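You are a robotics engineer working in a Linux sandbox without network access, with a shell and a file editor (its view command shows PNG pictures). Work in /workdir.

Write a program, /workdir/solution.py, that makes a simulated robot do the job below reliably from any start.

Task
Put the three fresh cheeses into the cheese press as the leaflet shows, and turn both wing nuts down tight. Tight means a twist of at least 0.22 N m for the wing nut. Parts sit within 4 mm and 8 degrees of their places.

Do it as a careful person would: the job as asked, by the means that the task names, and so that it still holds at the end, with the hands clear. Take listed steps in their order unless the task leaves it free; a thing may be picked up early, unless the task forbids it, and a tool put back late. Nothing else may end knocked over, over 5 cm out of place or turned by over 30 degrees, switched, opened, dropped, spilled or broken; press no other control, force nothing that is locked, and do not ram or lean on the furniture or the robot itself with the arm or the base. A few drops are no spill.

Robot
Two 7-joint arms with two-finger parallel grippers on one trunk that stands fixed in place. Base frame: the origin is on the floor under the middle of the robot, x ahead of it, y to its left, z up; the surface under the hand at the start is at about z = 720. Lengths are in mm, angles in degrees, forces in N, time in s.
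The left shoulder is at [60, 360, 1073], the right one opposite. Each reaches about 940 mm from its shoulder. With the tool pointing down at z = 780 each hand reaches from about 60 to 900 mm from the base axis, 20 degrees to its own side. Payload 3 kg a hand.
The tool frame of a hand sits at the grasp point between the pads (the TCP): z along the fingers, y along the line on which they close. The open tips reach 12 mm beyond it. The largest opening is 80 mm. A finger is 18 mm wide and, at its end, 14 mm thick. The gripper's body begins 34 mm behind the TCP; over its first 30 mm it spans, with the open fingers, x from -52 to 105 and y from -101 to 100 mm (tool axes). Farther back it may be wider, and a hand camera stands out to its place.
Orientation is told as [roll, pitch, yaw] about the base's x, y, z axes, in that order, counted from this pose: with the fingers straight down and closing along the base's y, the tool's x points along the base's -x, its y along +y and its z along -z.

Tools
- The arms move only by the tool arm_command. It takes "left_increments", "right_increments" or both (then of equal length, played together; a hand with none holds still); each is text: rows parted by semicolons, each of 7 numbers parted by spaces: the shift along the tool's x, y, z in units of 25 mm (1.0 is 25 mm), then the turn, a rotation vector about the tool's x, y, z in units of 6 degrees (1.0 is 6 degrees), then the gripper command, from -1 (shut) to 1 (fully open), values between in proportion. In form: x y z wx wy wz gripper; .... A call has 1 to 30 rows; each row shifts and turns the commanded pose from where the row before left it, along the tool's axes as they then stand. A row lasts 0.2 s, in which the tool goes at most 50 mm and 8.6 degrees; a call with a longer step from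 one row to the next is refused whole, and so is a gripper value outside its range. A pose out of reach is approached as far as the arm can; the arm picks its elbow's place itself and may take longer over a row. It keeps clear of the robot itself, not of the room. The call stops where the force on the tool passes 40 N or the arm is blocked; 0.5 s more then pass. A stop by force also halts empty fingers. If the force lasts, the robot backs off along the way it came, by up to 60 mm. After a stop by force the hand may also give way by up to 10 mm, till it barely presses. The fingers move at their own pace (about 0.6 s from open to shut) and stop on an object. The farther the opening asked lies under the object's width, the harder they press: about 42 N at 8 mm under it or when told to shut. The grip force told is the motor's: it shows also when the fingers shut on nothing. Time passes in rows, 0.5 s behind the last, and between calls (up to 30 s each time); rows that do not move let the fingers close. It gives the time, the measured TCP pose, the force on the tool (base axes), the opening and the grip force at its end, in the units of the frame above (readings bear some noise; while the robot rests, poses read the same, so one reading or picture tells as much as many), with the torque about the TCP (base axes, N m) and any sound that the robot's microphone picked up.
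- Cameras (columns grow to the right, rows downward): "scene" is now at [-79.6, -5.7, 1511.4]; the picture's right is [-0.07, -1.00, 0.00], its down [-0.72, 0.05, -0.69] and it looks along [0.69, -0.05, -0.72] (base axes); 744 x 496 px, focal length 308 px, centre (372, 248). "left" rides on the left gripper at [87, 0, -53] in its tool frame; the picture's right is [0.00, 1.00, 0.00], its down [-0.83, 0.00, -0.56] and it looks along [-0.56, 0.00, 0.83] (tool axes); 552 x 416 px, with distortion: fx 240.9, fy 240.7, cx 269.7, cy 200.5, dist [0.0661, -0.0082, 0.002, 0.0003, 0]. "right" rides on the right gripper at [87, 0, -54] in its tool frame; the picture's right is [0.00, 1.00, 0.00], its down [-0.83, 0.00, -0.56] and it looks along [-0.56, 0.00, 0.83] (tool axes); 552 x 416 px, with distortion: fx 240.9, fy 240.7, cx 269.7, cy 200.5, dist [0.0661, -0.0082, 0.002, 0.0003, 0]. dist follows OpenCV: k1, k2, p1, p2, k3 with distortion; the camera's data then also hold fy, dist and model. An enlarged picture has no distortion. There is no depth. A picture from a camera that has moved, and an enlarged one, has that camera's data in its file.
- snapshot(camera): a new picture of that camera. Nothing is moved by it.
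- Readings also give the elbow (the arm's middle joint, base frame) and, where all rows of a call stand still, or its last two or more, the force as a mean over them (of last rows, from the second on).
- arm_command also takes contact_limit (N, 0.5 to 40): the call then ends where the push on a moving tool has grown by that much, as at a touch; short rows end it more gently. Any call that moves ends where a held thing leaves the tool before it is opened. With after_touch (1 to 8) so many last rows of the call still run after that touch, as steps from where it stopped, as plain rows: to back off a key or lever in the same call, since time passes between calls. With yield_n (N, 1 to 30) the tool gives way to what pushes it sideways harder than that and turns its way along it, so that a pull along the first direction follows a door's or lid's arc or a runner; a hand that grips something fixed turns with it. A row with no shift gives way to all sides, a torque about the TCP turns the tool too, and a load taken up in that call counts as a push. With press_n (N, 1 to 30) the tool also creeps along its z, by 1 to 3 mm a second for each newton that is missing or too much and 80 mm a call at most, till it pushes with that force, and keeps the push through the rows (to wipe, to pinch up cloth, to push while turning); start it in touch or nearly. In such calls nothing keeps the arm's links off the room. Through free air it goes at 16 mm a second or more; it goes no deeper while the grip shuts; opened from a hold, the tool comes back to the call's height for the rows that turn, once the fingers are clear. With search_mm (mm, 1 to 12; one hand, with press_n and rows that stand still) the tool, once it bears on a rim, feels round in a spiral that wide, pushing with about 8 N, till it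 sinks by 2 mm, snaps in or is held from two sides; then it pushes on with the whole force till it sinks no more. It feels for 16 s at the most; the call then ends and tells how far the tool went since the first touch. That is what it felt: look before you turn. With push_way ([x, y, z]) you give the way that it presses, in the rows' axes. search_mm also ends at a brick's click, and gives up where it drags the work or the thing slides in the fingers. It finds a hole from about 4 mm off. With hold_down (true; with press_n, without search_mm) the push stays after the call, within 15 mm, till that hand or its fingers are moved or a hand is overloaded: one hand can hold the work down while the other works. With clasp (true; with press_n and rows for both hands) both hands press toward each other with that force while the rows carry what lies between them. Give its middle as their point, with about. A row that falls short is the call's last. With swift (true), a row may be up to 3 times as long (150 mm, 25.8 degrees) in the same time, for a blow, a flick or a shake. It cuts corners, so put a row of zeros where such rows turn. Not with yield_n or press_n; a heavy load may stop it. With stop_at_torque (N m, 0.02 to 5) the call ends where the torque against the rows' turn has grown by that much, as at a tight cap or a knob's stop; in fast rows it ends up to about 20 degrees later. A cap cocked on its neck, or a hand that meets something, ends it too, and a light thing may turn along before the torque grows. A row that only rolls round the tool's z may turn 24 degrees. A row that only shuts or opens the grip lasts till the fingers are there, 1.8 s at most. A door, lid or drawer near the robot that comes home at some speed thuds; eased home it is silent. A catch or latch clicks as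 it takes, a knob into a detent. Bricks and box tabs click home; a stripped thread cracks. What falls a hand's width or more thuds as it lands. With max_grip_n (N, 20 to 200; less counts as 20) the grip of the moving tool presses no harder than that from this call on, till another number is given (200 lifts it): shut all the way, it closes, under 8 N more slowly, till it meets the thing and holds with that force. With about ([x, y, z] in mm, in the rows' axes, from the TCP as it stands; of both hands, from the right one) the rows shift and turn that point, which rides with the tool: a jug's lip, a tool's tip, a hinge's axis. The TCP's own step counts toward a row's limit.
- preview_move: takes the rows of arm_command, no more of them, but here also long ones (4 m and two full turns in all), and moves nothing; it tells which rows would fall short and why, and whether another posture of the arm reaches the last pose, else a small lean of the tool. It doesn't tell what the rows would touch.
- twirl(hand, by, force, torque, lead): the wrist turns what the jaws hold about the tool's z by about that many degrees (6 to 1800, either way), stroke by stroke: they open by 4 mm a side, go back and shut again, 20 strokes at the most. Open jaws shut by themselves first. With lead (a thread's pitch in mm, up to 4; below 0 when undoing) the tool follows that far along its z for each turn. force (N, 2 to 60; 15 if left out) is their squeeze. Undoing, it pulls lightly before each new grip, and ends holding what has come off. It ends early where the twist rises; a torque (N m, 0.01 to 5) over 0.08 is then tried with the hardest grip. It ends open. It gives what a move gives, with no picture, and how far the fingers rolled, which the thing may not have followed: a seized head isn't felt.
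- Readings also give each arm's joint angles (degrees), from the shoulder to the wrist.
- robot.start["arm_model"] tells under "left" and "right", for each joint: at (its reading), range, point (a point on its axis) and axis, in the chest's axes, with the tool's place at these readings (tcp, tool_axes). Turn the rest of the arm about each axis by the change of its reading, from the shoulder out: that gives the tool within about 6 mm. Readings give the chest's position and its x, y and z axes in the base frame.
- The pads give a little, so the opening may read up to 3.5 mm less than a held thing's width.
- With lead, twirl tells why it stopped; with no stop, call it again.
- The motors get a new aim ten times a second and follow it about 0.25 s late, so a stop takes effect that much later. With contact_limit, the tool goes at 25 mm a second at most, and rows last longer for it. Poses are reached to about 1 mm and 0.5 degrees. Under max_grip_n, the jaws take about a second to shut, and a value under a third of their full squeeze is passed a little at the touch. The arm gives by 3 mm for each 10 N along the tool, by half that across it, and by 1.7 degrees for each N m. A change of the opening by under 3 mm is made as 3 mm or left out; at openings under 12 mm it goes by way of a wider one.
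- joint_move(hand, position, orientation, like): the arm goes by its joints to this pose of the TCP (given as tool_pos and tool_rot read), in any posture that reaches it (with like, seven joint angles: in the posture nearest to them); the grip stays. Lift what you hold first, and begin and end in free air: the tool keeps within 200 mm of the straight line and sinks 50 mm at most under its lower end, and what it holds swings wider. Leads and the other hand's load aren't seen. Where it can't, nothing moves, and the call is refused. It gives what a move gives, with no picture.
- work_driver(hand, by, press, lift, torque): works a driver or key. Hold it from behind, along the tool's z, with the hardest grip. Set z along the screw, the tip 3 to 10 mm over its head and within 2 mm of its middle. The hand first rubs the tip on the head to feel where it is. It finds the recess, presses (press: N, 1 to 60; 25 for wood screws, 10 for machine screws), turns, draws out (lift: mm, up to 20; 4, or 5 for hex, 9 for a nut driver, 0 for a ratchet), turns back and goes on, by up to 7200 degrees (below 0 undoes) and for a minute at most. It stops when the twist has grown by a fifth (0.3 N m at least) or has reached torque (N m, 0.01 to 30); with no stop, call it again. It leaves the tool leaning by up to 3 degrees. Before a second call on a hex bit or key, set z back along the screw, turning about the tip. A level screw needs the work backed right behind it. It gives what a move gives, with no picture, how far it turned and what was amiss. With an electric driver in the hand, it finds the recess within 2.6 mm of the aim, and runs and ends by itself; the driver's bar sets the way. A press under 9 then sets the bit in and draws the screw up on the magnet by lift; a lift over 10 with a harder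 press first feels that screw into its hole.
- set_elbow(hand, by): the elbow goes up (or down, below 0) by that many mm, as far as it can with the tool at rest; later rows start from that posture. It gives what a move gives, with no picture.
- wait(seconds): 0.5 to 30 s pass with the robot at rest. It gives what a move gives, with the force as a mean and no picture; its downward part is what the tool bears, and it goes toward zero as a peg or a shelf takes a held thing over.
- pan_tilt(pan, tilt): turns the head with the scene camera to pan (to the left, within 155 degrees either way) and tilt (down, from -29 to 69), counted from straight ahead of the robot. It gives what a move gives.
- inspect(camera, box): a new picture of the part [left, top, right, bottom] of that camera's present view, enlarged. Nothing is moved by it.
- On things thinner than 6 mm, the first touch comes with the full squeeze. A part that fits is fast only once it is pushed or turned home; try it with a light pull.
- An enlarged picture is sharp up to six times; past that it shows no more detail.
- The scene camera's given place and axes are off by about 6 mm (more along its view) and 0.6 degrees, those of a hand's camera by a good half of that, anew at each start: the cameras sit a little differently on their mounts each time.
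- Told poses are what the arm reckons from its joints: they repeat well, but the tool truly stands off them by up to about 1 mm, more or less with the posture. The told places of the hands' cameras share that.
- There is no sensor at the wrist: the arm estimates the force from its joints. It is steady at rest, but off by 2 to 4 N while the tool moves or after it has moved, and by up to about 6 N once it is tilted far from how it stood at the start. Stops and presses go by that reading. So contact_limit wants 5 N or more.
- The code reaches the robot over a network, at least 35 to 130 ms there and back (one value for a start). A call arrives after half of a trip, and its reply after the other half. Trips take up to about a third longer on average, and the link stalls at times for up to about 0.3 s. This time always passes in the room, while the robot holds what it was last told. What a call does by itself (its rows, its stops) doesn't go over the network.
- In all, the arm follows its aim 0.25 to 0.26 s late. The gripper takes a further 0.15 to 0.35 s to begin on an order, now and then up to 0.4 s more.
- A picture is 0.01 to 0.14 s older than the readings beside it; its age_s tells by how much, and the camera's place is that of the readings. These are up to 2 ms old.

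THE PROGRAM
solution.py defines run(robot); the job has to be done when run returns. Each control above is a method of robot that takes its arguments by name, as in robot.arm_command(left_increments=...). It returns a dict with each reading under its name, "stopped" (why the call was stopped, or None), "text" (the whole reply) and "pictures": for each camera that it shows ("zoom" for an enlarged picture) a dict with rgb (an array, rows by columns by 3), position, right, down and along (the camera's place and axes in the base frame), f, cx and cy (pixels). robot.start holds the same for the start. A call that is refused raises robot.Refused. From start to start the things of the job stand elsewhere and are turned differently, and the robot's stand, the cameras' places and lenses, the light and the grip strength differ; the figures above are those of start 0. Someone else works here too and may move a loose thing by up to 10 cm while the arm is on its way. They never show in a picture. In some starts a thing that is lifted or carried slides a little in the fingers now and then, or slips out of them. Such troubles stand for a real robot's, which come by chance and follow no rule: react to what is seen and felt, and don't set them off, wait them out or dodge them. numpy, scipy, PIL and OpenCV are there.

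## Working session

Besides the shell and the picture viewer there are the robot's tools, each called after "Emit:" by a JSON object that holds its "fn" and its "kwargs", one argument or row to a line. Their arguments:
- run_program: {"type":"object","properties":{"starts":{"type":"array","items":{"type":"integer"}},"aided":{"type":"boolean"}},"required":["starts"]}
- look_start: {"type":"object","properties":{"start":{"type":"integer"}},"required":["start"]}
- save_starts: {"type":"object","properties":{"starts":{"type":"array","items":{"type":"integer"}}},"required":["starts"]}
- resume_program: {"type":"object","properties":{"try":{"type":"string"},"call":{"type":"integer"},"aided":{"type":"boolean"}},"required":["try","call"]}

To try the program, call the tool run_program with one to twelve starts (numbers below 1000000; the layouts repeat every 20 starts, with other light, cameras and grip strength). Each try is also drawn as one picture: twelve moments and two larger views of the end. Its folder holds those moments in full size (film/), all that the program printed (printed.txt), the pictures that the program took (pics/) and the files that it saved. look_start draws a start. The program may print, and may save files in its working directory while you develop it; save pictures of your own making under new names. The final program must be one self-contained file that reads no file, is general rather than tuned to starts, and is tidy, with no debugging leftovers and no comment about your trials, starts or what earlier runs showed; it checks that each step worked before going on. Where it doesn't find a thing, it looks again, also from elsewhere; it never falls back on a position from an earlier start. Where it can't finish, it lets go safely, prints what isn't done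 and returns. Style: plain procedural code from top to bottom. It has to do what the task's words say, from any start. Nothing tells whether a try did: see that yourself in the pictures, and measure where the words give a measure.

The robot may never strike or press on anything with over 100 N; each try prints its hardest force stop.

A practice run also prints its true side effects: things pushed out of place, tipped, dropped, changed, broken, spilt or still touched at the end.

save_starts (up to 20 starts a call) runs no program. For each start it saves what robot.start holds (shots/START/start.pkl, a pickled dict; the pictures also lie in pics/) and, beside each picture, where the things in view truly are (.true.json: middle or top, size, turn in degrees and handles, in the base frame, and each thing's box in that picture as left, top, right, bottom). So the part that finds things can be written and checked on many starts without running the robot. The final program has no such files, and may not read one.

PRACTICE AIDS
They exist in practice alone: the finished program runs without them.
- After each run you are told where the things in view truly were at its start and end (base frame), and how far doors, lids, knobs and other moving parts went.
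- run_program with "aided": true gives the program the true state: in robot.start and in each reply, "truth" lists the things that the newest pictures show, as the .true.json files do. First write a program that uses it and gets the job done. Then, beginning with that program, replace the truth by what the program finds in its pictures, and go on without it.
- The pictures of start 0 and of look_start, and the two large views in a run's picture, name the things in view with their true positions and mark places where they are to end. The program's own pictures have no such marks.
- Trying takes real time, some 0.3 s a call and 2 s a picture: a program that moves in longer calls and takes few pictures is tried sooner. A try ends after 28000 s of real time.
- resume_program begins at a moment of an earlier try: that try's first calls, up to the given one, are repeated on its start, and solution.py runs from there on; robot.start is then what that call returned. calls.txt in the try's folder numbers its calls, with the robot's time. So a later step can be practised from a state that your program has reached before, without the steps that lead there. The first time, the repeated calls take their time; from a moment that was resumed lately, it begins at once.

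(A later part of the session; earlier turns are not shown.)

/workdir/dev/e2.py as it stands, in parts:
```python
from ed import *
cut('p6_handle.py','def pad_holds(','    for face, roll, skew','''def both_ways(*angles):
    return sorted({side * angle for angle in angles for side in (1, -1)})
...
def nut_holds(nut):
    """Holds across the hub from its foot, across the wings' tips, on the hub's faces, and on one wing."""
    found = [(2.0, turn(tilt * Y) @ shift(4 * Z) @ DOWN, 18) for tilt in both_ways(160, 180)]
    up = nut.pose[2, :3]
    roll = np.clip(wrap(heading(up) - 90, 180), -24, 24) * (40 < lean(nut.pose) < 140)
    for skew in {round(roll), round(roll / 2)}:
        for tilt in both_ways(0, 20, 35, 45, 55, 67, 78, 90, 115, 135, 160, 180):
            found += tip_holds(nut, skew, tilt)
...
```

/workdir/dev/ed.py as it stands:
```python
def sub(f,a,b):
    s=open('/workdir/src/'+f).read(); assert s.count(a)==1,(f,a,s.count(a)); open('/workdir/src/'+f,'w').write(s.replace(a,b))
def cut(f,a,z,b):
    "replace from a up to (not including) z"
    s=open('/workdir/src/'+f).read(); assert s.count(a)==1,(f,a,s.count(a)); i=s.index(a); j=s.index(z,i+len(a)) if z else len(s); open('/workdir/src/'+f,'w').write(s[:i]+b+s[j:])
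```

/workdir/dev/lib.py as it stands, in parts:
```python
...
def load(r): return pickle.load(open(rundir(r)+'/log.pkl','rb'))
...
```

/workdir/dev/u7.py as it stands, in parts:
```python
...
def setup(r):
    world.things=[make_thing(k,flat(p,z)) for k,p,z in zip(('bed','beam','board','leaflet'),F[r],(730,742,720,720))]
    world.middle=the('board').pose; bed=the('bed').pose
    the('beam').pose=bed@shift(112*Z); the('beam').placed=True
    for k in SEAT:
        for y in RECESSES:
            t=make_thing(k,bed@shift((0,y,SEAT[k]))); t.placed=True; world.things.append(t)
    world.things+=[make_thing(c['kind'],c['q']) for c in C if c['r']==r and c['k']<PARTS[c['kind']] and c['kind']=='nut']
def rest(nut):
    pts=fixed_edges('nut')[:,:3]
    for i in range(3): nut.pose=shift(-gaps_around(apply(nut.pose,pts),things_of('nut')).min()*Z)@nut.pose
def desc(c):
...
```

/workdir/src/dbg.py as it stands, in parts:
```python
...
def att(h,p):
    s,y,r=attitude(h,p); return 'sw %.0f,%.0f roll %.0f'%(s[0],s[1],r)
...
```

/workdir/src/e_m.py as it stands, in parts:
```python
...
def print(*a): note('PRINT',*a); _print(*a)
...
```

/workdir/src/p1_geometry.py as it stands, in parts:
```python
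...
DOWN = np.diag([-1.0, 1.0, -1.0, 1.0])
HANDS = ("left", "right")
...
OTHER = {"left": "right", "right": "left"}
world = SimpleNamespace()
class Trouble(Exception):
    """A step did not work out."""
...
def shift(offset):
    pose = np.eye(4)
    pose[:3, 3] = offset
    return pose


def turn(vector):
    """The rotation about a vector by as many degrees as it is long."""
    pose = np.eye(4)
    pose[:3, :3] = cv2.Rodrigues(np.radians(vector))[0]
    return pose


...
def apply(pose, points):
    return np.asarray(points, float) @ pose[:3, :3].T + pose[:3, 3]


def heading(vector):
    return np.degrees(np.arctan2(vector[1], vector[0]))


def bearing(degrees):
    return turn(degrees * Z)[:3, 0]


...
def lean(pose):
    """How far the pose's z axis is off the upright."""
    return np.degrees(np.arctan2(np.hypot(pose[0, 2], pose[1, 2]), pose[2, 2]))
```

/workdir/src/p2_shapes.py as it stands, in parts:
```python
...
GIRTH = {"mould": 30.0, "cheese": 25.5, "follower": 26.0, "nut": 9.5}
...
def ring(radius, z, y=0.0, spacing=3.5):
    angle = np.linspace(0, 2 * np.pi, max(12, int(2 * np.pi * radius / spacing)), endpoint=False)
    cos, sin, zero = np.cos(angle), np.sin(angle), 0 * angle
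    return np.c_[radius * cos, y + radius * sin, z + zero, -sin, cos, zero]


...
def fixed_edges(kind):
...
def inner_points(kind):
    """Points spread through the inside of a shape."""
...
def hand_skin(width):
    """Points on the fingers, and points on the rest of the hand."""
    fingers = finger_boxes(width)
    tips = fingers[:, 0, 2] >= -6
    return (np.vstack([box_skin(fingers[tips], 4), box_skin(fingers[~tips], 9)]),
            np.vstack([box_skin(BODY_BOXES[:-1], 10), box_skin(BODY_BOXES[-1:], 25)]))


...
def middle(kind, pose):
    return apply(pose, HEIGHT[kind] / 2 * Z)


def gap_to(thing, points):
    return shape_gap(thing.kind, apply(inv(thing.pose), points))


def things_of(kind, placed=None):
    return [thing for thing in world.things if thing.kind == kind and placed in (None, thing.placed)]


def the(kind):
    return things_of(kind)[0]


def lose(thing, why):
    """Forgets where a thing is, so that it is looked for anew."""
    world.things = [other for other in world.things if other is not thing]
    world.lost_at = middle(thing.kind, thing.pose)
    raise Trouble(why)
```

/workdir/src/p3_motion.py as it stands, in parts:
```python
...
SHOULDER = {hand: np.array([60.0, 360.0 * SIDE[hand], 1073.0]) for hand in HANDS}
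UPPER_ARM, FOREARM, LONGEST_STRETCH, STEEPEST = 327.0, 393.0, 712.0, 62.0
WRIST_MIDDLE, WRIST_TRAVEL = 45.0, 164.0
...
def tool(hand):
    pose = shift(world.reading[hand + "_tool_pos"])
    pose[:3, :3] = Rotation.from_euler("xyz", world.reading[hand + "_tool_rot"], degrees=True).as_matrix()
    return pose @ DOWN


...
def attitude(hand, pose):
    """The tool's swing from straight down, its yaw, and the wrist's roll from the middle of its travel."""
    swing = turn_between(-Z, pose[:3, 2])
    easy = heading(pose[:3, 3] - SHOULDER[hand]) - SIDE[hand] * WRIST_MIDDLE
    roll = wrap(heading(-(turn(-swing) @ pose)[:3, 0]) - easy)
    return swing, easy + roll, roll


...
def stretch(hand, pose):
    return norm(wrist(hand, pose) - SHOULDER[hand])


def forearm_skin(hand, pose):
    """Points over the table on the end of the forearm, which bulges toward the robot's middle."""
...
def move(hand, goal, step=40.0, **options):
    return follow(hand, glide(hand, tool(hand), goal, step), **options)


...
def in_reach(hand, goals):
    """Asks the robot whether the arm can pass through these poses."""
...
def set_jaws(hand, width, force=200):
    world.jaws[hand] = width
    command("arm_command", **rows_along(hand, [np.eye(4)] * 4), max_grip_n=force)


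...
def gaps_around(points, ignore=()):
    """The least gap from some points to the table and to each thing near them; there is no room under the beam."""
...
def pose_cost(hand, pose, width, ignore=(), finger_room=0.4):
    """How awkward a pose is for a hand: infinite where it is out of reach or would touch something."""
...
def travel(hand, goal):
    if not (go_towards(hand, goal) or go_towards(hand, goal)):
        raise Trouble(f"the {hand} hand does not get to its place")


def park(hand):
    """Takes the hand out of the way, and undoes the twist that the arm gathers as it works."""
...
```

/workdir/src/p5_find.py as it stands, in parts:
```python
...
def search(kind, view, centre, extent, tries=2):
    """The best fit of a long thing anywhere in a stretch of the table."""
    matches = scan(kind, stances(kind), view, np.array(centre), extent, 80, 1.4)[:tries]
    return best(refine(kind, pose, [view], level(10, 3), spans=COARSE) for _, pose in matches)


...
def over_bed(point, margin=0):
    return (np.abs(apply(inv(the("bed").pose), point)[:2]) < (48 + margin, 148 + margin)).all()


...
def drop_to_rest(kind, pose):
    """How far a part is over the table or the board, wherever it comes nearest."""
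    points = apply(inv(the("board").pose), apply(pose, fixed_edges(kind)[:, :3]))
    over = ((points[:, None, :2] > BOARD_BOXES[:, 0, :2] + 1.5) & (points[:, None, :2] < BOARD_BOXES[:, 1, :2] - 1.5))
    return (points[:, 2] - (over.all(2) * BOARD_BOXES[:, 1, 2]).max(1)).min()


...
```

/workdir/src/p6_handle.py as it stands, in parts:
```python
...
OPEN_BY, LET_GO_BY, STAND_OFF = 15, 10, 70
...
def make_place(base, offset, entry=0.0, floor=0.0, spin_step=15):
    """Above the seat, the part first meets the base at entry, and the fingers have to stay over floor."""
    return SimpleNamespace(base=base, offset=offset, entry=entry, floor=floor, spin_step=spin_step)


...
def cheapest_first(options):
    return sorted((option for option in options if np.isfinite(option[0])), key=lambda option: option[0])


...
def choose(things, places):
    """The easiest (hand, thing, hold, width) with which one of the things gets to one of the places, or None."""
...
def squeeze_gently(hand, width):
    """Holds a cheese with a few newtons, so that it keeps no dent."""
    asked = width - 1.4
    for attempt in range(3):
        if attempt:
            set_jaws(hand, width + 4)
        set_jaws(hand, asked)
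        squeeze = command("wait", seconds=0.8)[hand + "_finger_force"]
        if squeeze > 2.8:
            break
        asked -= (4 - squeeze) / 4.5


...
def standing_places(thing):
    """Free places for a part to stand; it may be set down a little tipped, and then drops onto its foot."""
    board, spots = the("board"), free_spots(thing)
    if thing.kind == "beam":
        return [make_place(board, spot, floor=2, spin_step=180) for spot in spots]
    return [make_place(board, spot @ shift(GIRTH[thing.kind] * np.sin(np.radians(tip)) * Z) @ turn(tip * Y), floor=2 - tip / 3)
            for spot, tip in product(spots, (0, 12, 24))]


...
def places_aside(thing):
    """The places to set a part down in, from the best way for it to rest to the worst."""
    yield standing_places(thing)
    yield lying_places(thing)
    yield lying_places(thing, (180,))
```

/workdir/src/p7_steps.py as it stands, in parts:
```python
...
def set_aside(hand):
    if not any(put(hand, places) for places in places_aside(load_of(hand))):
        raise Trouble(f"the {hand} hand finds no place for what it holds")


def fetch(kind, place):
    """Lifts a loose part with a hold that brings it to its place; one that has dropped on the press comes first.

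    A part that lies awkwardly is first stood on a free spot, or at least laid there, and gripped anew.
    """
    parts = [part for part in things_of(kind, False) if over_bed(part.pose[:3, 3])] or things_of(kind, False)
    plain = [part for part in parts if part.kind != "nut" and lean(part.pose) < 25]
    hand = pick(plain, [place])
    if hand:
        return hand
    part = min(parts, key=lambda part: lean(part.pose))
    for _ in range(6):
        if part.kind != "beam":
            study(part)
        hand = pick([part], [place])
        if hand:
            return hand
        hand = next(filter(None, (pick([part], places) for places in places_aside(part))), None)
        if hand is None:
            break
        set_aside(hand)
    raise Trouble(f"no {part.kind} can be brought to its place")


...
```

```bash
cd /workdir/dev; cat > e3.py <<'E'
from ed import *
sub('p6_handle.py','''    return [make_place(board, spot @ shift(GIRTH[thing.kind] * np.sin(np.radians(tip)) * Z) @ turn(tip * Y), floor=2 - tip / 3)
            for spot, tip in product(spots, (0, 12, 24))]''','''    girth, tips = GIRTH[thing.kind], (0, 12, 24) + (33,) * (thing.kind == "nut")
    return [make_place(board, spot @ shift(girth * np.sin(np.radians(tip)) * Z) @ turn(tip * Y), floor=2 - tip / 3)
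            for spot, tip in product(spots, tips)]''')
sub('p7_steps.py','''def fetch(kind, place):''','''def awkwardness(part, point):
    """How hard a part would be to get at if it lay at a point: hemmed in, far off or near the table's edge."""
    around = point * (1, 1, 0) + ring(75, world.table + 25)[::8, :3]
    over_edge = max(0, -150 - apply(inv(world.middle), point)[0])
    far = min(norm((point - SHOULDER[hand])[:2]) for hand in HANDS)
    return max(0, 20 - gaps_around(around, [part, the("board")])[1:].min(initial=20)) + max(0, far - 620) / 2 + 2 * over_edge


def pushes(part, way, length):
    """(cost, hand, first pose) for each way in which the shut fingertips can push a part along a direction."""
    points, tips = apply(part.pose, inner_points(part.kind)), hand_skin(0)[0]
    centre, found = middle(part.kind, part.pose), []
    swings = [0 * Z] + [swing * bearing(side) for swing in (20, 40, 55) for side in range(0, 360, 45)]
    for swing, yaw in product(swings, range(0, 360, 90)):
        pose = shift(centre) @ turn(swing) @ turn((heading(way) + yaw) * Z) @ DOWN
        pose = shift(points[:, 2].min() * Z - apply(pose, tips)[:, 2].min() * Z) @ pose
        while gap_to(part, apply(pose, tips)).min() < 6:
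            pose = shift(-3 * way) @ pose
        while min(gaps_around(apply(shift(step * way) @ pose, tips), [part]).min() for step in (0, 25, length)) < 1:
            pose = shift(2 * Z) @ pose
        if apply(pose, tips)[:, 2].min() < points[:, 2].max() - 5 and pose[:3, 2] @ way > -0.4:
            steps = (70 * Z, 35 * Z, 0 * Z, length / 2 * way, length * way)
            found += [(sum(pose_cost(hand, shift(step) @ pose, 0, [part] * (step @ way > 0)) for step in steps), hand, pose)
                      for hand in HANDS]
    return cheapest_first(found)


def nudge(part, length=55):
    """Pushes a part that no grip gets at towards more room."""
    points, centre = apply(part.pose, inner_points(part.kind)) + 2 * Z, middle(part.kind, part.pose)
    options = []
    for way in map(bearing, range(0, 360, 30)):
        if all(gaps_around(points + step * way, [part]).min() > 0 for step in range(10, length, 10)):
            drawback = awkwardness(part, centre + length * way)
            options += [(drawback + cost, hand, pose, way) for cost, hand, pose in pushes(part, way, length)[:2]]
    for _, hand, pose, way in cheapest_first(options):
        park(OTHER[hand])
        if in_reach(hand, [shift(70 * Z) @ pose, pose, shift(length * way) @ pose]):
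            set_jaws(hand, 0, 20)
            travel(hand, shift(35 * Z) @ pose)
            if not move(hand, pose, 4, contact_limit=7):
                move(hand, shift(length * way) @ pose, 3, contact_limit=8)
            move(hand, shift(60 * Z - 8 * way) @ tool(hand), 12)
            lose(part, f"no grip gets at the {part.kind}, so it was pushed into the open")


def fetch(kind, place):''')
sub('p7_steps.py','''        if hand is None:
            break
        set_aside(hand)
    raise Trouble(f"no {part.kind} can be brought to its place")''','''        if hand is None:
            break
        set_aside(hand)
    nudge(part)
    raise Trouble(f"no {part.kind} can be brought to its place")''')
E
python3 e3.py; export OMP_NUM_THREADS=1
cat > v3.py <<'E'
exec(open('/workdir/dev/u7.py').read().split("def job")[0])
def plan_nudge(part,length=55):
    points, centre = apply(part.pose, inner_points(part.kind)) + 2 * Z, middle(part.kind, part.pose)
    options = []
    for way in map(bearing, range(0, 360, 30)):
        if all(gaps_around(points + step * way, [part]).min() > 0 for step in range(10, length, 10)):
            drawback = awkwardness(part, centre + length * way)
            options += [(drawback + cost, hand, pose, way) for cost, hand, pose in pushes(part, way, length)[:2]]
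    return (cheapest_first(options)+[None])[0]
def job(r):
    rng=np.random.default_rng(int(r[-3:])+int(sys.argv[1])); out=[]
    for k in range(6):
        setup(r); board=the('board'); nuts=things_of('nut'); nut=nuts[k%2]
        for _ in range(50):
            c=middle('nut',nut.pose)+rng.uniform(50,100)*bearing(rng.uniform(0,360))
            p=shift((*c[:2],740))@turn(rng.uniform(0,360)*Z)@turn(90*X)@turn(rng.choice([-18.5,18.5])*Z)@shift(-11*Z)
            p=shift(-drop_to_rest('nut',p)*Z)@p
            pts=apply(p,fixed_edges('nut')[:,:3])
            b=apply(inv(board.pose),pts)
            inside=(abs(b[:,0])<112)&(abs(b[:,1])<425)
            if inside.all()==inside.any() and gaps_around(pts,[nut,board])[1:].min(initial=9)>2: break
        nut.pose=p; o=''
        for j in range(4):
            c=next(filter(None,(choose([nut],pl) for pl in places_aside(nut))),None)
            if c: break
            t0=time.process_time(); n=plan_nudge(nut)
            o+=' b%s at %s'%(apply(inv(board.pose),middle('nut',nut.pose)).round(),middle('nut',nut.pose).round())
            if not n: o+=' NO NUDGE'; break
            o+=' nudge %.0f %s way %.0f %s %.0fs;'%(n[0],n[1],heading(n[3]),att(n[1],n[2]),time.process_time()-t0)
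            nut.pose=shift(49*n[3])@nut.pose; nut.pose=shift(-drop_to_rest('nut',nut.pose)*Z)@nut.pose
        if o: out.append(r[-3:]+o+(' OK' if c else ' STUCK'))
    return '\n'.join(out)
if __name__=='__main__':
    with Pool(2) as p:
        for o in p.imap(job,list(F)):
            if o: print(o,flush=True)
E
time timeout 570 python3 v3.py 1
```

```text
multiprocessing.pool.RemoteTraceback: 
"""
Traceback (most recent call last):
  File "/workdir/dev/v3.py", line 26, in job
    t0=time.process_time(); n=plan_nudge(nut)
                              ~~~~~~~~~~^^^^^
  File "/workdir/dev/v3.py", line 8, in plan_nudge
    options += [(drawback + cost, hand, pose, way) for cost, hand, pose in pushes(part, way, length)[:2]]
                                                                           ~~~~~~^^^^^^^^^^^^^^^^^^^
  File "/workdir/src/p7_steps.py", line 91, in pushes
    found += [(sum(pose_cost(hand, shift(step) @ pose, 0, [part] * (step @ way > 0)) for step in steps), hand, pose)
               ~~~^^^^^^^^^^^^^^^^^^^^^^^^^^^^^^^^^^^^^^^^^^^^^^^^^^^^^^^^^^^^^^^^^^^^^^^^^^^^^^^^^^^^^
  File "/workdir/src/p7_steps.py", line 91, in <genexpr>
    found += [(sum(pose_cost(hand, shift(step) @ pose, 0, [part] * (step @ way > 0)) for step in steps), hand, pose)
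                                                          ~~~~~~~^~~~~~~~~~~~~~~~~~
TypeError: can't multiply sequence by non-int of type 'numpy.bool'
"""

The above exception was the direct cause of the following exception:

Traceback (most recent call last):
  File "/workdir/dev/v3.py", line 35, in <module>
    for o in p.imap(job,list(F)):
             ~~~~~~^^^^^^^^^^^^^
TypeError: can't multiply sequence by non-int of type 'numpy.bool'

real	0m33.285s
user	0m54.148s
sys	0m0.154s
```

```bash
cd /workdir/dev; python3 - <<'E'
from ed import *
sub('p7_steps.py','''0, [part] * (step @ way > 0)) for step in steps), hand, pose)''','''0, [part]) for step in steps), hand, pose)''')
E
export OMP_NUM_THREADS=1; time timeout 570 python3 v3.py 1
```

```text
101 b[ 180. -394.    9.] at [ 891. -309.  729.] nudge 160 right way -60 sw -0,-20 roll -21 25s; b[ 206. -436.    9.] at [ 916. -352.  729.] nudge 154 right way -90 sw -0,-40 roll 132 9s; b[ 208. -485.    9.] at [ 916. -401.  729.] nudge 151 right way -90 sw -0,-40 roll 135 6s; b[ 210. -534.    9.] at [ 916. -450.  729.] nudge 149 right way 90 sw -0,-40 roll 144 5s; STUCK
109 b[ 164. -335.    9.] at [ 884. -374.  729.] nudge 164 right way 90 sw -0,-20 roll -41 26s; b[ 164. -286.    9.] at [ 884. -325.  729.] nudge 165 right way -90 sw 14,-14 roll -50 25s; b[ 164. -335.    9.] at [ 884. -374.  729.] nudge 164 right way 90 sw -0,-20 roll -41 27s; b[ 164. -286.    9.] at [ 884. -325.  729.] nudge 165 right way -90 sw 14,-14 roll -50 25s; STUCK
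110 b[ 156. -138.    9.] at [ 918. -251.  729.] NO NUDGE STUCK
110 b[ 163. -153.    9.] at [ 925. -266.  729.] NO NUDGE STUCK
110 b[ 165. -153.    9.] at [ 927. -266.  729.] NO NUDGE STUCK
111 b[ 212. -247.    9.] at [ 924. -304.  729.] NO NUDGE STUCK
115 b[ 131. -130.    9.] at [ 859. -124.  729.] NO NUDGE STUCK
116 b[ 174. -235.    9.] at [ 872. -220.  729.] nudge 145 right way 90 sw 14,-14 roll -52 7s; b[ 176. -186.    9.] at [ 872. -171.  729.] NO NUDGE STUCK
real	5m44.056s
user	10m46.627s
sys	0m0.179s
```

```bash
cd /workdir/dev; export OMP_NUM_THREADS=1; cat > v4.py <<'E'
exec(open('/workdir/dev/lib.py').read())
import re,os
for d in sorted(glob.glob('/workdir/runs/0[234]*')):
    try:
        N=open(d+'/notes.txt').read().split('\n')
        ev=[(float(l.split()[0]),re.search(r'a (\w+) is not where',l).group(1)) for l in N if re.search(r'a (\w+) is not where',l)]
        if not ev: continue
        L=pickle.load(open(d+'/log.pkl','rb'))
    except Exception as e: continue
    for t,kind in ev:
        i=max(j for j,p in enumerate(L) if p['t']<=t+.01)
        if not L[i]['truth']: continue
        nm={'cheese':'fresh'}.get(kind,kind)
        old=L[i]['point']
        bd=[p for k,p,_,_ in L[i]['things'] if k=='board']
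        if not bd: continue
        known=[middle(k,p) for k,p,_,_ in L[i]['things'] if k==kind]
        new=[x for p in L[i:i+4] for x in p['truth'] if nm in x['name'] and min(norm(np.array(x['centre'])[:2]-q[:2]) for q in known)>15]
        if not new: print(d[-12:],t,kind,'?'); continue
        x=new[0]; B=inv(bd[0])
        print(d[-12:],t,kind,apply(B,old).round(),'->',apply(B,x['centre']).round(),'d %.0f'%norm((x['centre']-old)[:2]),'tilt',x.get('tilt'),np.round(x['centre']))
E
python3 v4.py
```

```text
/032_start42 156.0 mould [-43. 237.  41.] -> [-10. 277.  41.] d 52 tilt 0 [701. 203. 761.]
/032_start43 276.6 cheese [-122. -216.   28.] -> [-143. -172.   20.] d 49 tilt 0 [ 561. -129.  740.]
/032_start43 656.4 nut [  98. -209.   20.] -> [ 130. -173.   11.] d 48 tilt 0 [ 834. -128.  731.]
/032_start44 152.1 mould [-71. 228.  42.] -> [-71. 288.  41.] d 60 tilt 0 [701. 197. 761.]
/032_start55 129.4 mould [-30. 325.  37.] -> [ 26. 316.  41.] d 57 tilt 0 [755. 321. 761.]
033_start110 644.3 nut [-165.   40.   11.] -> [-149.   76.   11.] d 39 tilt 0 [620. -27. 731.]
/034_start44 699.9 beam [-229. -108.  124.] -> [-165. -109.    9.] d 64 tilt 0 [ 606. -197.  729.]
/034_start55 268.7 mould [-71. 210.  42.] -> [-15. 226.  41.] d 58 tilt 0 [713. 231. 761.]
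/034_start55 1023.5 follower [-15. 127.  33.] -> [ 133. 1351. -701.] d 1233 tilt 114 [ 856. 1357.   19.]
/034_start55 1192.7 follower [-15. 131.  31.] -> [ 133. 1352. -701.] d 1230 tilt 114 [ 856. 1357.   19.]
/034_start55 1284.1 follower [-15. 127.  33.] -> [ 133. 1351. -701.] d 1232 tilt 114 [ 856. 1357.   19.]
/037_start55 609.0 beam [-160.   58.    9.] -> [-193.  151.    9.] d 99 tilt 0 [536. 156. 729.]
/039_start60 215.7 mould [-120.  455.   36.] -> [-90. 501.  32.] d 55 tilt 1 [641. 454. 752.]
/039_start60 665.8 nut [-154.   40.   10.] -> [-144.   76.   88.] d 37 tilt 107 [591.  28. 808.]
/039_start63 1540.0 nut [-152.   39.    9.] -> [-152.   74.   11.] d 35 tilt 0 [554. 117. 731.]
/039_start68 858.9 nut [-154.   20.   10.] -> [-145.   55.   88.] d 36 tilt 107 [586.  30. 808.]
/044_start76 888.8 beam ?
/044_start91 989.3 nut ?
/044_start91 1031.9 nut [-154.   62.   11.] -> [-174.  114.   11.] d 56 tilt 0 [534.  53. 731.]
```

```bash
cd /workdir/dev; export OMP_NUM_THREADS=1; sed -e 's/@turn(90\*X)@turn(rng.choice(\[-18.5,18.5\])\*Z)@shift(-11\*Z)/@shift(-11*Z)/' -e 's/rng.uniform(50,100)/rng.uniform(40,90)/' v3.py > v5.py; time timeout 570 python3 v5.py 1
```

```text
103 b[ 172. -176.   11.] at [ 876. -133.  731.] NO NUDGE STUCK
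110 b[ 168. -209.   11.] at [ 928. -322.  731.] NO NUDGE STUCK
110 b[ 135. -243.   11.] at [ 894. -355.  731.] nudge 131 right way -90 sw -0,-20 roll 43 10s; b[ 137. -292.   11.] at [ 894. -404.  731.] nudge 119 right way 90 sw -0,-20 roll -40 10s; b[ 135. -243.   11.] at [ 894. -355.  731.] nudge 131 right way -90 sw -0,-20 roll 43 10s; b[ 137. -292.   11.] at [ 894. -404.  731.] nudge 119 right way 90 sw -0,-20 roll -40 9s; STUCK
110 b[ 123. -119.   11.] at [ 886. -230.  731.] NO NUDGE STUCK
111 b[ 196. -205.   11.] at [ 907. -261.  731.] NO NUDGE STUCK
111 b[ 149. -167.   11.] at [ 860. -224.  731.] nudge 165 right way 90 sw 14,-14 roll 129 14s; b[ 150. -118.   11.] at [ 860. -175.  731.] NO NUDGE STUCK
115 b[ 154. -158.   11.] at [ 882. -152.  731.] NO NUDGE STUCK
real	6m16.733s
user	11m59.824s
sys	0m0.092s
```

```bash
cd /workdir/dev; export OMP_NUM_THREADS=1; cat > v6.py <<'E'
exec(open('/workdir/dev/u7.py').read().split("def job")[0])
import collections
R={r[-3:]:r for r in F}
def why(hand,pose,width,ign):
    swing=180-lean(pose)
    if swing>STEEPEST: return 'steep'
    if stretch(hand,pose)>LONGEST_STRETCH: return 'far'
    if WRIST_TRAVEL-12<abs(attitude(hand,pose)[2]): return 'roll'
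    f,b=(apply(pose,s) for s in hand_skin(round(width)))
    if f[:,2].min()<world.table+.4: return 'ftable'
    b=np.vstack([b,forearm_skin(hand,pose)])
    if b[:,2].min()<world.table+4: return 'btable'
    for t in world.things:
        if t is not ign and gap_to(t,f).min()<.4: return 'f'+t.kind
    for t in world.things:
        if gap_to(t,b).min()<4: return 'b'+t.kind
    return 'ok'
for r,b in (('103',(172,-176)),('110',(168,-209)),('110',(135,-243)),('110',(123,-119)),('111',(196,-205)),('111',(149,-167)),('115',(154,-158))):
    setup(R[r]); board=the('board'); nut=things_of('nut')[0]
    B=inv(board.pose); print(r,b,'leaflet foot',apply(B@the('leaflet').pose,[(-96,-210,0),(-96,210,0)]).round().tolist(),'bed',apply(B,the('bed').pose[:3,3]).round(),'far %.0f'%norm((apply(board.pose,(*b,0))-SHOULDER['right'])[:2]))
    for yaw in range(0,180,30):
        nut.pose=shift(apply(board.pose,(*b,0)))@turn(yaw*Z); c=collections.Counter()
        for d,hold,w in nut_holds(nut):
            for sp in (hold,hold@turn(180*Z)): c[why('right',nut.pose@sp,w+OPEN_BY,nut)]+=1
        print('   ',yaw,dict(c))
E
python3 v6.py
```

```text
103 (172, -176) leaflet foot [[282.0, -348.0, 0.0], [253.0, 71.0, 0.0]] bed [51.  0. 10.] far 847
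    0 {'far': 86, 'bbeam': 2, 'btable': 3, 'bbed': 1}
    30 {'far': 86, 'bbed': 3, 'btable': 3}
    60 {'btable': 14, 'bbed': 4, 'far': 72, 'roll': 2}
    90 {'btable': 16, 'bbed': 6, 'bbeam': 2, 'far': 68}
    120 {'btable': 17, 'bbed': 7, 'far': 68}
    150 {'btable': 12, 'roll': 9, 'far': 70, 'bbed': 1}
110 (168, -209) leaflet foot [[263.0, -308.0, 0.0], [193.0, 106.0, 0.0]] bed [50. -0. 10.] far 869
    0 {'far': 88, 'btable': 3, 'bbed': 1}
    30 {'far': 88, 'btable': 2, 'roll': 2}
    60 {'far': 92}
    90 {'btable': 18, 'bboard': 1, 'bbeam': 3, 'far': 70}
    120 {'far': 90, 'btable': 1, 'roll': 1}
    150 {'far': 88, 'bbed': 1, 'btable': 3}
110 (135, -243) leaflet foot [[263.0, -308.0, 0.0], [193.0, 106.0, 0.0]] bed [50. -0. 10.] far 834
    0 {'far': 50, 'fboard': 3, 'btable': 3}
    30 {'far': 50, 'fboard': 1, 'roll': 3, 'btable': 2}
    60 {'btable': 16, 'bbed': 1, 'bboard': 3, 'bbeam': 5, 'far': 60, 'ok': 6, 'roll': 1}
    90 {'btable': 16, 'bbed': 14, 'ok': 2, 'far': 60}
    120 {'btable': 6, 'roll': 9, 'bboard': 1, 'ok': 3, 'far': 60, 'fboard': 1}
    150 {'far': 46, 'fboard': 3, 'btable': 3}
110 (123, -119) leaflet foot [[263.0, -308.0, 0.0], [193.0, 106.0, 0.0]] bed [50. -0. 10.] far 836
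    0 {'far': 14, 'fbed': 3, 'btable': 3}
    30 {'far': 14, 'fbed': 1, 'roll': 3, 'btable': 2}
    60 {'far': 22, 'btable': 2, 'roll': 2}
    90 {'btable': 2, 'bbed': 10, 'far': 60}
    120 {'far': 20}
    150 {'far': 14, 'fbed': 3, 'btable': 3}
111 (196, -205) leaflet foot [[284.0, -311.0, 0.0], [195.0, 99.0, 0.0]] bed [51. -1. 10.] far 853
    0 {'far': 86, 'bbed': 3, 'btable': 3}
    30 {'far': 86, 'bbed': 1, 'roll': 3, 'btable': 2}
    60 {'btable': 15, 'bbeam': 4, 'bbed': 3, 'far': 70}
    90 {'btable': 16, 'bbed': 8, 'far': 68}
    120 {'btable': 12, 'roll': 12, 'far': 68}
    150 {'far': 88, 'bbeam': 1, 'btable': 3}
111 (149, -167) leaflet foot [[284.0, -311.0, 0.0], [195.0, 99.0, 0.0]] bed [51. -1. 10.] far 811
    0 {'far': 38, 'bbed': 3, 'bbeam': 1, 'btable': 3, 'fbed': 1}
    30 {'far': 80, 'btable': 4, 'bbed': 3, 'bbeam': 1, 'roll': 4}
    60 {'btable': 18, 'bbed': 18, 'far': 50, 'roll': 4}
    90 {'btable': 15, 'bbed': 17, 'far': 60}
    120 {'btable': 5, 'roll': 8, 'bbed': 6, 'far': 56, 'fbed': 1}
    150 {'btable': 4, 'roll': 2, 'bbed': 5, 'far': 48, 'bbeam': 1}
115 (154, -158) leaflet foot [[148.0, -260.0, 0.0], [224.0, 153.0, 0.0]] bed [50. -0. 10.] far 848
    0 {'far': 14, 'bbed': 2, 'bbeam': 1, 'btable': 3}
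    30 {'far': 14, 'bbed': 3, 'btable': 3}
    60 {'btable': 17, 'bbed': 9, 'far': 40, 'roll': 2}
    90 {'btable': 16, 'bbed': 12, 'far': 46}
    120 {'far': 20}
    150 {'far': 16, 'bbed': 1, 'btable': 3}
```

```bash
cd /workdir/dev; export OMP_NUM_THREADS=1; python3 - <<'E'
from ed import *
sub('p7_steps.py','max(0, far - 620) / 2','max(0, far - 700) / 4')
s=open('v3.py').read()
a=s.index("        for _ in range(50):"); b=s.index("        nut.pose=p; o=''")
s=s[:a]+'''        bed=the('bed').pose
        for _ in range(200):
            c=apply(bed,(rng.normal(-35,45),rng.choice([-1,1])*rng.normal(135,45),0))
            p=shift((*c[:2],740))@turn(rng.uniform(0,360)*Z)@turn(90*X)@turn(rng.choice([-18.5,18.5])*Z)@shift(-11*Z)
            p=shift(-drop_to_rest('nut',p)*Z)@p
            if over_bed(c,-8): p=shift((762-apply(p,fixed_edges('nut')[:,:3])[:,2].min())*Z)@p
            pts=apply(p,fixed_edges('nut')[:,:3])
            if min(gap_to(t,pts).min() for t in world.things if t is not nut)>-.3: break
'''+s[b:]
s=s.replace("o+=' b%s at %s'%(apply(inv(board.pose),middle('nut',nut.pose)).round(),middle('nut',nut.pose).round())","o+=' b%s'%(apply(inv(bed),middle('nut',nut.pose)).round(),)")
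s=s.replace("range(6)","range(3)").replace("nut.pose=shift(-drop_to_rest('nut',nut.pose)*Z)@nut.pose\n        if o","nut.pose=shift(-drop_to_rest('nut',nut.pose)*Z*(not over_bed(middle('nut',nut.pose))))@nut.pose\n        if o")
open('v7.py','w').write(s)
E
time timeout 575 python3 v7.py 1
```

```text
007 b[  8. 170.   9.] NO NUDGE STUCK
101 b[ -7. 178.   9.] NO NUDGE STUCK
102 b[  15. -164.    9.] NO NUDGE STUCK
105 b[   8. -186.    9.] nudge 60 right way 30 sw 14,-14 roll -114 58s; OK
105 b[ -3. 173.   9.] NO NUDGE STUCK
106 b[-18. 133.  41.] NO NUDGE STUCK
107 b[ 97. 226.  -1.] nudge 78 left way -90 sw -0,-20 roll 53 7s; b[102. 177.  -1.] NO NUDGE STUCK
108 b[-24. 138.  41.] NO NUDGE STUCK
111 b[-99.  54.   9.] nudge 8 right way 180 sw -0,-20 roll -74 13s; OK
112 b[ 37. 132.  41.] NO NUDGE STUCK
113 b[  19. -118.   41.] NO NUDGE STUCK
116 b[-70. -90.   9.] nudge 47 right way 90 sw -0,-20 roll -66 33s; b[-68. -41.   9.] nudge 52 right way 90 sw -0,-20 roll -70 42s; b[-66.   8.   9.] NO NUDGE STUCK
116 b[-33. 114.  41.] NO NUDGE STUCK
117 b[-59. 140.   9.] NO NUDGE STUCK
real	9m35.012s
user	0m0.299s
sys	0m0.093s
```

```bash
cd /workdir; python3 - <<'E'
import glob,re
n=0;g=0
for f in sorted(glob.glob('runs/03[2-9]*/notes.txt')+glob.glob('runs/04[34]*/notes.txt')):
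    L=open(f).read().split('\n'); tg=0; n+=1
    for i,l in enumerate(L):
        if ' grip ' in l: tg=float(l.split()[0]); g+=1
        if 'SLIP' in l and 'None' not in l: print(f[5:17],'%.0fs after grip'%(float(l.split()[0])-tg),re.sub(' +',' ',l[13:140]))
print(n,g)
E
```

```text
032_start44/ 4s after grip  left mould rows 19 from [795. 161. 831.] at [795. 85. 936.] to [796. -73. 823.] F 0.0 1.0]] head pan, tilt: [-6.4, 43.6] hea
032_start44/ 4s after grip  right cheese rows 16 from [ 712. -369. 820.] at [ 740. -225. 865.] to [783. 4. 865.] F 0.0 
032_start44/ 2s after grip  right follower rows 6 from [634. 37. 761.] at [634. 37. 810.] to [634. 37. 811.] F 0.1 
032_start46/ 5s after grip  left nut rows 27 from [550. 3. 784.] at [554. -8. 785.] to [557. -18. 746.] F 0.1 
032_start46/ 2s after grip  right nut rows 6 from [ 605. -274. 744.] at [ 605. -275. 786.] to [ 605. -274. 794.] F 31.8 
032_start55/ 7s after grip  right nut rows 30 from [ 726. -368. 798.] at [583. -43. 845.] to [563. 5. 753.] F 0.0 
032_start55/ 2s after grip  right nut rows 6 from [562. 22. 739.] at [561. 22. 788.] to [562. 22. 789.] F 29.3 
033_start106 4s after grip  left nut rows 28 from [552. 6. 785.] at [553. 4. 784.] to [557. -13. 747.] F 0.0 
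033_start106 2s after grip  right nut rows 6 from [557. 49. 740.] at [557. 48. 790.] to [557. 49. 790.] F 18.1 
033_start106 4s after grip  right nut rows 18 from [ 722. -176. 801.] at [ 691. -135. 845.] to [556. 46. 750.] F 0.1 
033_start108 2s after grip  left nut rows 6 from [558. -8. 735.] at [557. -7. 783.] to [558. -8. 785.] F 0.0 
033_start111 7s after grip  left nut rows 33 from [540. -2. 785.] at [541. 68. 844.] to [542. 99. 747.] F 0.1 
033_start111 5s after grip  right nut rows 35 from [567. -0. 784.] at [562. 14. 845.] to [543. 79. 749.] F 30.0 
034_start42/ 4s after grip  right cheese rows 24 from [ 629. -331. 819.] at [ 630. -331. 915.] to [ 771. -150. 864.] F 0.0 
034_start42/ 7s after grip  right nut rows 30 from [ 821. -461. 795.] at [ 624. -158. 843.] to [570. -77. 752.] F 18.5 1.0]] head pan, tilt: [0.0, 41.6]
034_start42/ 1s after grip  right nut rows 6 from [ 818. -388. 750.] at [ 818. -388. 788.] to [ 818. -388. 800.] F 0.0 
034_start42/ 4s after grip  right nut rows 28 from [ 826. -386. 796.] at [ 824. -381. 889.] to [569. 0. 744.] F 13.4 1.0]] head pan, tilt: [0.0, 41.6
034_start44/ 2s after grip  left mould rows 6 from [745. 365. 778.] at [745. 365. 828.] to [745. 365. 828.] F 0.1 
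034_start44/ 2s after grip  right beam rows 6 from [ 609. -238. 735.] at [ 609. -238. 785.] to [ 609. -238. 785.] F 0.0 
034_start55/ 2s after grip  right mould rows 6 from [638. 212. 783.] at [638. 212. 828.] to [638. 212. 833.] F 0.0 
034_start55/ 4s after grip  left follower rows 25 from [778. 416. 815.] at [778. 400. 921.] to [780. -73. 861.] F 29.2 , 1.0]] head pan, tilt: [1.8, 44.0]
037_start42/ 9s after grip  left mould rows 31 from [670. 259. 807.] at [720. 5. 829.] to [766. 6. 823.] F 19.3 
037_start42/ 2s after grip  right cheese rows 5 from [ 630. -332. 770.] at [ 631. -331. 794.] to [ 630. -332. 795.] F 0.1 
037_start42/ 2s after grip  right nut rows 5 from [ 811. -403. 754.] at [ 812. -404. 779.] to [ 811. -403. 779.] F 18.2 
037_start44/ 7s after grip  right cheese rows 29 from [ 700. -288. 795.] at [ 683. -166. 798.] to [ 808. -150. 865.] F 0.0 
037_start44/ 6s after grip  left nut rows 36 from [615. 47. 760.] at [618. 69. 762.] to [623. 109. 751.] F 0.1 
037_start55/ 2s after grip  right beam rows 5 from [655. 8. 757.] at [655. 8. 782.] to [655. 8. 782.] F 0.0 
039_start63/ 1s after grip  right nut rows 5 from [ 834. -348. 736.] at [ 834. -348. 751.] to [ 834. -348. 761.] F 24.9 
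039_start63/ 4s after grip  right nut rows 42 from [550. -56. 761.] at [551. -48. 752.] to [556. 43. 749.] F 32.2 
039_start63/ 16s after grip  right nut rows 5 from [556. 43. 760.] at [556. 3. 737.] to [556. 3. 749.] F 24.8 
039_start65/ 10s after grip  left follower rows 37 from [754. 151. 789.] at [658. 38. 841.] to [751. 35. 861.] F 0.0 
039_start65/ 8s after grip  right follower rows 24 from [652. 20. 798.] at [690. 40. 866.] to [752. 37. 863.] F 0.1 
039_start65/ 5s after grip  left follower rows 36 from [838. 172. 785.] at [757. 175. 861.] to [748. -40. 862.] F 0.1 
039_start65/ 49s after grip  left follower rows 11 from [740. -43. 861.] at [636. 4. 779.] to [635. 4. 779.] F 0.0 
044_start72/ 4s after grip  right beam rows 16 from [ 558. -126. 760.] at [ 600. -123. 774.] to [ 732. -121. 872.] F 0.0 
044_start73/ 6s after grip  left mould rows 39 from [726. 456. 808.] at [716. 404. 860.] to [775. -23. 822.] F 0.1 
044_start73/ 6s after grip  right nut rows 28 from [ 802. -358. 778.] at [ 721. -232. 772.] to [578. -5. 752.] F 2.4 
044_start73/ 5s after grip  right nut rows 19 from [ 591. -249. 768.] at [ 586. -154. 758.] to [578. -4. 752.] F 28.2 
044_start76/ 9s after grip  right cheese rows 35 from [ 752. -232. 793.] at [638. 30. 800.] to [736. 87. 864.] F 0.1 
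044_start76/ 6s after grip  left follower rows 35 from [692. 223. 791.] at [594. 176. 780.] to [743. -70. 862.] F 20.5 
044_start80/ 6s after grip  right follower rows 12 from [673. -83. 780.] at [671. 96. 772.] to [671. 95. 766.] F 28.2 
044_start80/ 8s after grip  left nut rows 43 from [584. -88. 760.] at [618. 11. 766.] to [784. 85. 912.] F 21.5 
044_start88/ 6s after grip  right cheese rows 34 from [ 632. -351. 796.] at [ 637. -217. 790.] to [782. -98. 865.] F 0.1 
044_start91/ 9s after grip  right nut rows 34 from [558. -2. 760.] at [ 662. -187. 839.] to [ 761. -185. 912.] F 26.6 
56 769
```

```bash
cd /workdir/dev; export OMP_NUM_THREADS=1; python3 - <<'E'
from ed import *
cut('p7_steps.py','def pushes(','def nudge(','''def pushes(part, way, length):
    """(cost, hand, first pose) for the ways in which the shut fingertips can push a part along a direction."""
    centre, tips, found = middle(part.kind, part.pose), hand_skin(0)[0], []
    ground = apply(part.pose, fixed_edges(part.kind)[:, :3])[:, 2].min()
    swings = [0 * Z] + [swing * bearing(side) for swing in (15, 30, 45) for side in range(0, 360, 45)]
    for swing, yaw, aside in product(swings, range(0, 360, 45), (0, 10, -10)):
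        pose = shift(centre + aside * np.cross(Z, way)) @ turn(swing) @ turn((heading(way) + yaw) * Z) @ DOWN
        pose = shift((ground + 3 - apply(pose, tips)[:, 2].min()) * Z) @ pose
        while (gap := gap_to(part, apply(pose, tips)).min()) < 5:
            pose = shift((gap - 7) * way) @ pose
        for hand in HANDS:
            cost = abs(aside) / 10 + max(0, -5 * pose[:3, 2] @ way)
            for step in (0 * Z, length * way, length / 2 * way, 35 * Z, 70 * Z):
                cost += pose_cost(hand, shift(step) @ pose, 0, [part]) if np.isfinite(cost) else 0
            found.append((cost, hand, pose))
    return cheapest_first(found)


''')
sub('p7_steps.py','def nudge(part, length=55)','def nudge(part, length=40)')
s=open('v7.py').read()
s=s.replace('length=55','length=40').replace('shift(49*n[3])','shift(34*n[3])')
s=s.replace("for o in p.imap(job,list(F)):","for o in p.imap(job,[r for r in F if r[-3:] in sys.argv[2:]]):")
open('v7.py','w').write(s)
E
time timeout 575 python3 v7.py 1 007 101 102 105 106 108 112 113 116 117
```

```text
007 b[  8. 170.   9.] nudge 87 left way 0 sw -30,0 roll -28 7s; b[ 42. 171.   9.] NO NUDGE STUCK
101 b[ -7. 178.   9.] nudge 50 left way 180 sw -30,0 roll -84 10s; OK
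102 b[  15. -164.    9.] nudge 56 right way 180 sw 30,-0 roll 82 10s; b[ -19. -163.    9.] nudge 58 right way 0 sw 21,-21 roll 35 9s; b[  15. -164.    9.] nudge 56 right way 180 sw 30,-0 roll 82 10s; b[ -19. -163.    9.] nudge 58 right way 0 sw 21,-21 roll 35 9s; STUCK
105 b[   8. -186.    9.] nudge 42 right way 120 sw 21,-21 roll 22 16s; b[ -10. -157.    9.] NO NUDGE STUCK
105 b[ -3. 173.   9.] nudge 50 left way 180 sw -30,0 roll -73 10s; OK
106 b[-18. 133.  41.] NO NUDGE STUCK
108 b[-24. 138.  41.] NO NUDGE STUCK
112 b[ 37. 132.  41.] nudge 92 left way -60 sw -45,0 roll 139 10s; b[ 53. 102.   9.] NO NUDGE STUCK
113 b[  19. -118.   41.] NO NUDGE STUCK
116 b[-70. -90.   9.] nudge 42 right way 90 sw -0,-30 roll -67 11s; b[-68. -56.   9.] nudge 42 right way -90 sw -0,-30 roll -75 12s; b[-70. -90.   9.] nudge 42 right way 90 sw -0,-30 roll -67 11s; b[-68. -56.   9.] nudge 42 right way -90 sw -0,-30 roll -75 12s; STUCK
116 b[-33. 114.  41.] NO NUDGE STUCK
117 b[-59. 140.   9.] nudge 43 left way 90 sw -0,-30 roll 68 10s; OK
real	3m32.564s
user	6m13.832s
sys	0m0.158s
```

```bash
cd /workdir/dev; export OMP_NUM_THREADS=1; python3 - <<'E'
from ed import *
cut('p7_steps.py','    around = point * (1, 1, 0)','def pushes(','''    others = [thing for thing in world.things if thing is not part and thing.kind != "board" and not thing.placed]
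    hemmed = sum(max(0, 70 - gap_to(thing, np.append(point[:2], world.table + 20))) for thing in others)
    far = min(norm((point - SHOULDER[hand])[:2]) for hand in HANDS)
    return hemmed + max(0, far - 680) / 2 + 2 * max(0, -150 - apply(inv(world.middle), point)[0])


''')
sub('p7_steps.py','options += [(drawback + cost, hand, pose, way)','options += [(drawback + cost / 3, hand, pose, way)')
s=open('v7.py').read()
s=s.replace('drawback + cost,','drawback + cost / 3,')
open('v7.py','w').write(s)
E
time timeout 575 python3 v7.py 1 007 102 105 116 111 117
```

```text
007 b[  8. 170.   9.] nudge 128 left way 0 sw -30,0 roll -28 7s; b[ 42. 171.   9.] NO NUDGE STUCK
102 b[  15. -164.    9.] nudge 71 right way 180 sw 30,-0 roll 82 9s; b[ -19. -163.    9.] nudge 89 right way 0 sw 21,-21 roll 35 9s; b[  15. -164.    9.] nudge 71 right way 180 sw 30,-0 roll 82 9s; b[ -19. -163.    9.] nudge 89 right way 0 sw 21,-21 roll 35 9s; STUCK
105 b[   8. -186.    9.] nudge 18 right way -150 sw 30,-0 roll 64 15s; OK
105 b[ -3. 173.   9.] nudge 57 left way 180 sw -30,0 roll -73 10s; OK
111 b[-99.  54.   9.] nudge 2 right way -120 sw -0,-30 roll -62 22s; OK
116 b[-70. -90.   9.] nudge 49 right way -90 sw -0,-30 roll -73 11s; b[ -71. -124.    9.] nudge 31 right way 120 sw 11,-11 roll -33 17s; OK
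116 b[-33. 114.  41.] NO NUDGE STUCK
117 b[-59. 140.   9.] nudge 39 left way 90 sw -0,-30 roll 68 10s; OK
real	2m21.100s
user	4m28.939s
sys	0m0.102s
```

```bash
cd /workdir; ls runs/044_start79/*.pkl | sed 's/.*\///' | sort -t_ -k1 | tr '\n' ' '; grep -n -E "SAVE|PRINT" runs/044_start79/notes.txt | tail -32 | cut -c1-150; ls runs/044_start72/*.pkl | sed 's/.*\///' | tr '\n' ' '; grep -n -E "SAVE|PRINT" runs/044_start72/notes.txt | tail -45 | head -12| cut -c1-150
```

```text
clear_beam_away__65.pkl draw_bed_near__88.pkl log.pkl put_in_beam_380.pkl put_in_cheese_-78.0_185.pkl put_in_cheese_0.0_254.pkl put_in_cheese_78.0_219.pkl put_in_follower_-78.0_286.pkl put_in_follower_0.0_345.pkl put_in_follower_78.0_314.pkl put_in_mould_-78.0_88.pkl put_in_mould_0.0_151.pkl put_in_mould_78.0_117.pkl recover_1_437.pkl recover_2_450.pkl recover_3_461.pkl recover_4_486.pkl recover_5_497.pkl recover_6_508.pkl recover_7_535.pkl recover_8_546.pkl recover_9_558.pkl start_nut_-128.0_415.pkl start_nut_-128.0_443.pkl start_nut_-128.0_455.pkl start_nut_-128.0_479.pkl start_nut_-128.0_491.pkl start_nut_-128.0_502.pkl start_nut_-128.0_528.pkl start_nut_-128.0_540.pkl start_nut_-128.0_552.pkl start_nut_-128.0_576.pkl 121: 487.6 SAVE put_in_follower_0.0_345 call 345
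135: 533.9 SAVE put_in_beam_380 call 380
148: 571.5 SAVE start_nut_-128.0_415 call 415
156: 608.9 PRINT start the right nut: the fingers have missed the nut
157: 608.9 SAVE recover_1_437 call 437
160: 620.0 SAVE start_nut_-128.0_443 call 443
168: 634.7 PRINT start the right nut: no nut can be brought to its place
169: 634.7 SAVE recover_2_450 call 450
172: 650.3 SAVE start_nut_-128.0_455 call 455
180: 659.3 PRINT start the right nut: no nut can be brought to its place
181: 659.3 SAVE recover_3_461 call 461
185: 689.0 SAVE start_nut_-128.0_479 call 479
193: 702.2 PRINT start the right nut: no nut can be brought to its place
194: 702.2 SAVE recover_4_486 call 486
197: 717.3 SAVE start_nut_-128.0_491 call 491
205: 726.3 PRINT start the right nut: no nut can be brought to its place
206: 726.3 SAVE recover_5_497 call 497
209: 741.3 SAVE start_nut_-128.0_502 call 502
217: 750.2 PRINT start the right nut: no nut can be brought to its place
218: 750.2 SAVE recover_6_508 call 508
223: 781.7 SAVE start_nut_-128.0_528 call 528
231: 795.0 PRINT start the right nut: no nut can be brought to its place
232: 795.0 SAVE recover_7_535 call 535
235: 810.4 SAVE start_nut_-128.0_540 call 540
243: 819.5 PRINT start the right nut: no nut can be brought to its place
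244: 819.5 SAVE recover_8_546 call 546
247: 836.5 SAVE start_nut_-128.0_552 call 552
255: 845.5 PRINT start the right nut: no nut can be brought to its place
256: 845.5 SAVE recover_9_558 call 558
260: 877.3 SAVE start_nut_-128.0_576 call 576
268: 890.7 PRINT start the right nut: no nut can be brought to its place
270: 903.6 PRINT Not done: start the right nut, start the left nut, tighten the nuts
clear_beam_away__63.pkl draw_bed_near__88.pkl log.pkl put_in_beam_359.pkl put_in_beam_404.pkl put_in_beam_409.pkl put_in_beam_424.pkl put_in_beam_427.pkl put_in_beam_429.pkl put_in_beam_446.pkl put_in_beam_451.pkl put_in_beam_453.pkl put_in_beam_468.pkl put_in_cheese_-78.0_174.pkl put_in_cheese_0.0_235.pkl put_in_cheese_78.0_203.pkl put_in_follower_-78.0_264.pkl put_in_follower_0.0_330.pkl put_in_follower_78.0_293.pkl put_in_mould_-78.0_88.pkl put_in_mould_0.0_145.pkl put_in_mould_78.0_117.pkl recover_1_379.pkl recover_2_404.pkl recover_3_409.pkl recover_4_424.pkl recover_5_427.pkl recover_6_429.pkl recover_7_446.pkl recover_8_451.pkl recover_9_453.pkl 3:  72.7 SAVE clear_beam_away__63 call 63
12: 132.2 SAVE draw_bed_near__88 call 88
14: 132.2 SAVE put_in_mould_-78.0_88 call 88
26: 173.8 SAVE put_in_mould_78.0_117 call 117
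38: 211.4 SAVE put_in_mould_0.0_145 call 145
50: 252.5 SAVE put_in_cheese_-78.0_174 call 174
62: 298.3 SAVE put_in_cheese_78.0_203 call 203
74: 342.8 SAVE put_in_cheese_0.0_235 call 235
87: 384.0 SAVE put_in_follower_-78.0_264 call 264
99: 427.4 SAVE put_in_follower_78.0_293 call 293
114: 477.4 SAVE put_in_follower_0.0_330 call 330
126: 521.4 SAVE put_in_beam_359 call 359
```

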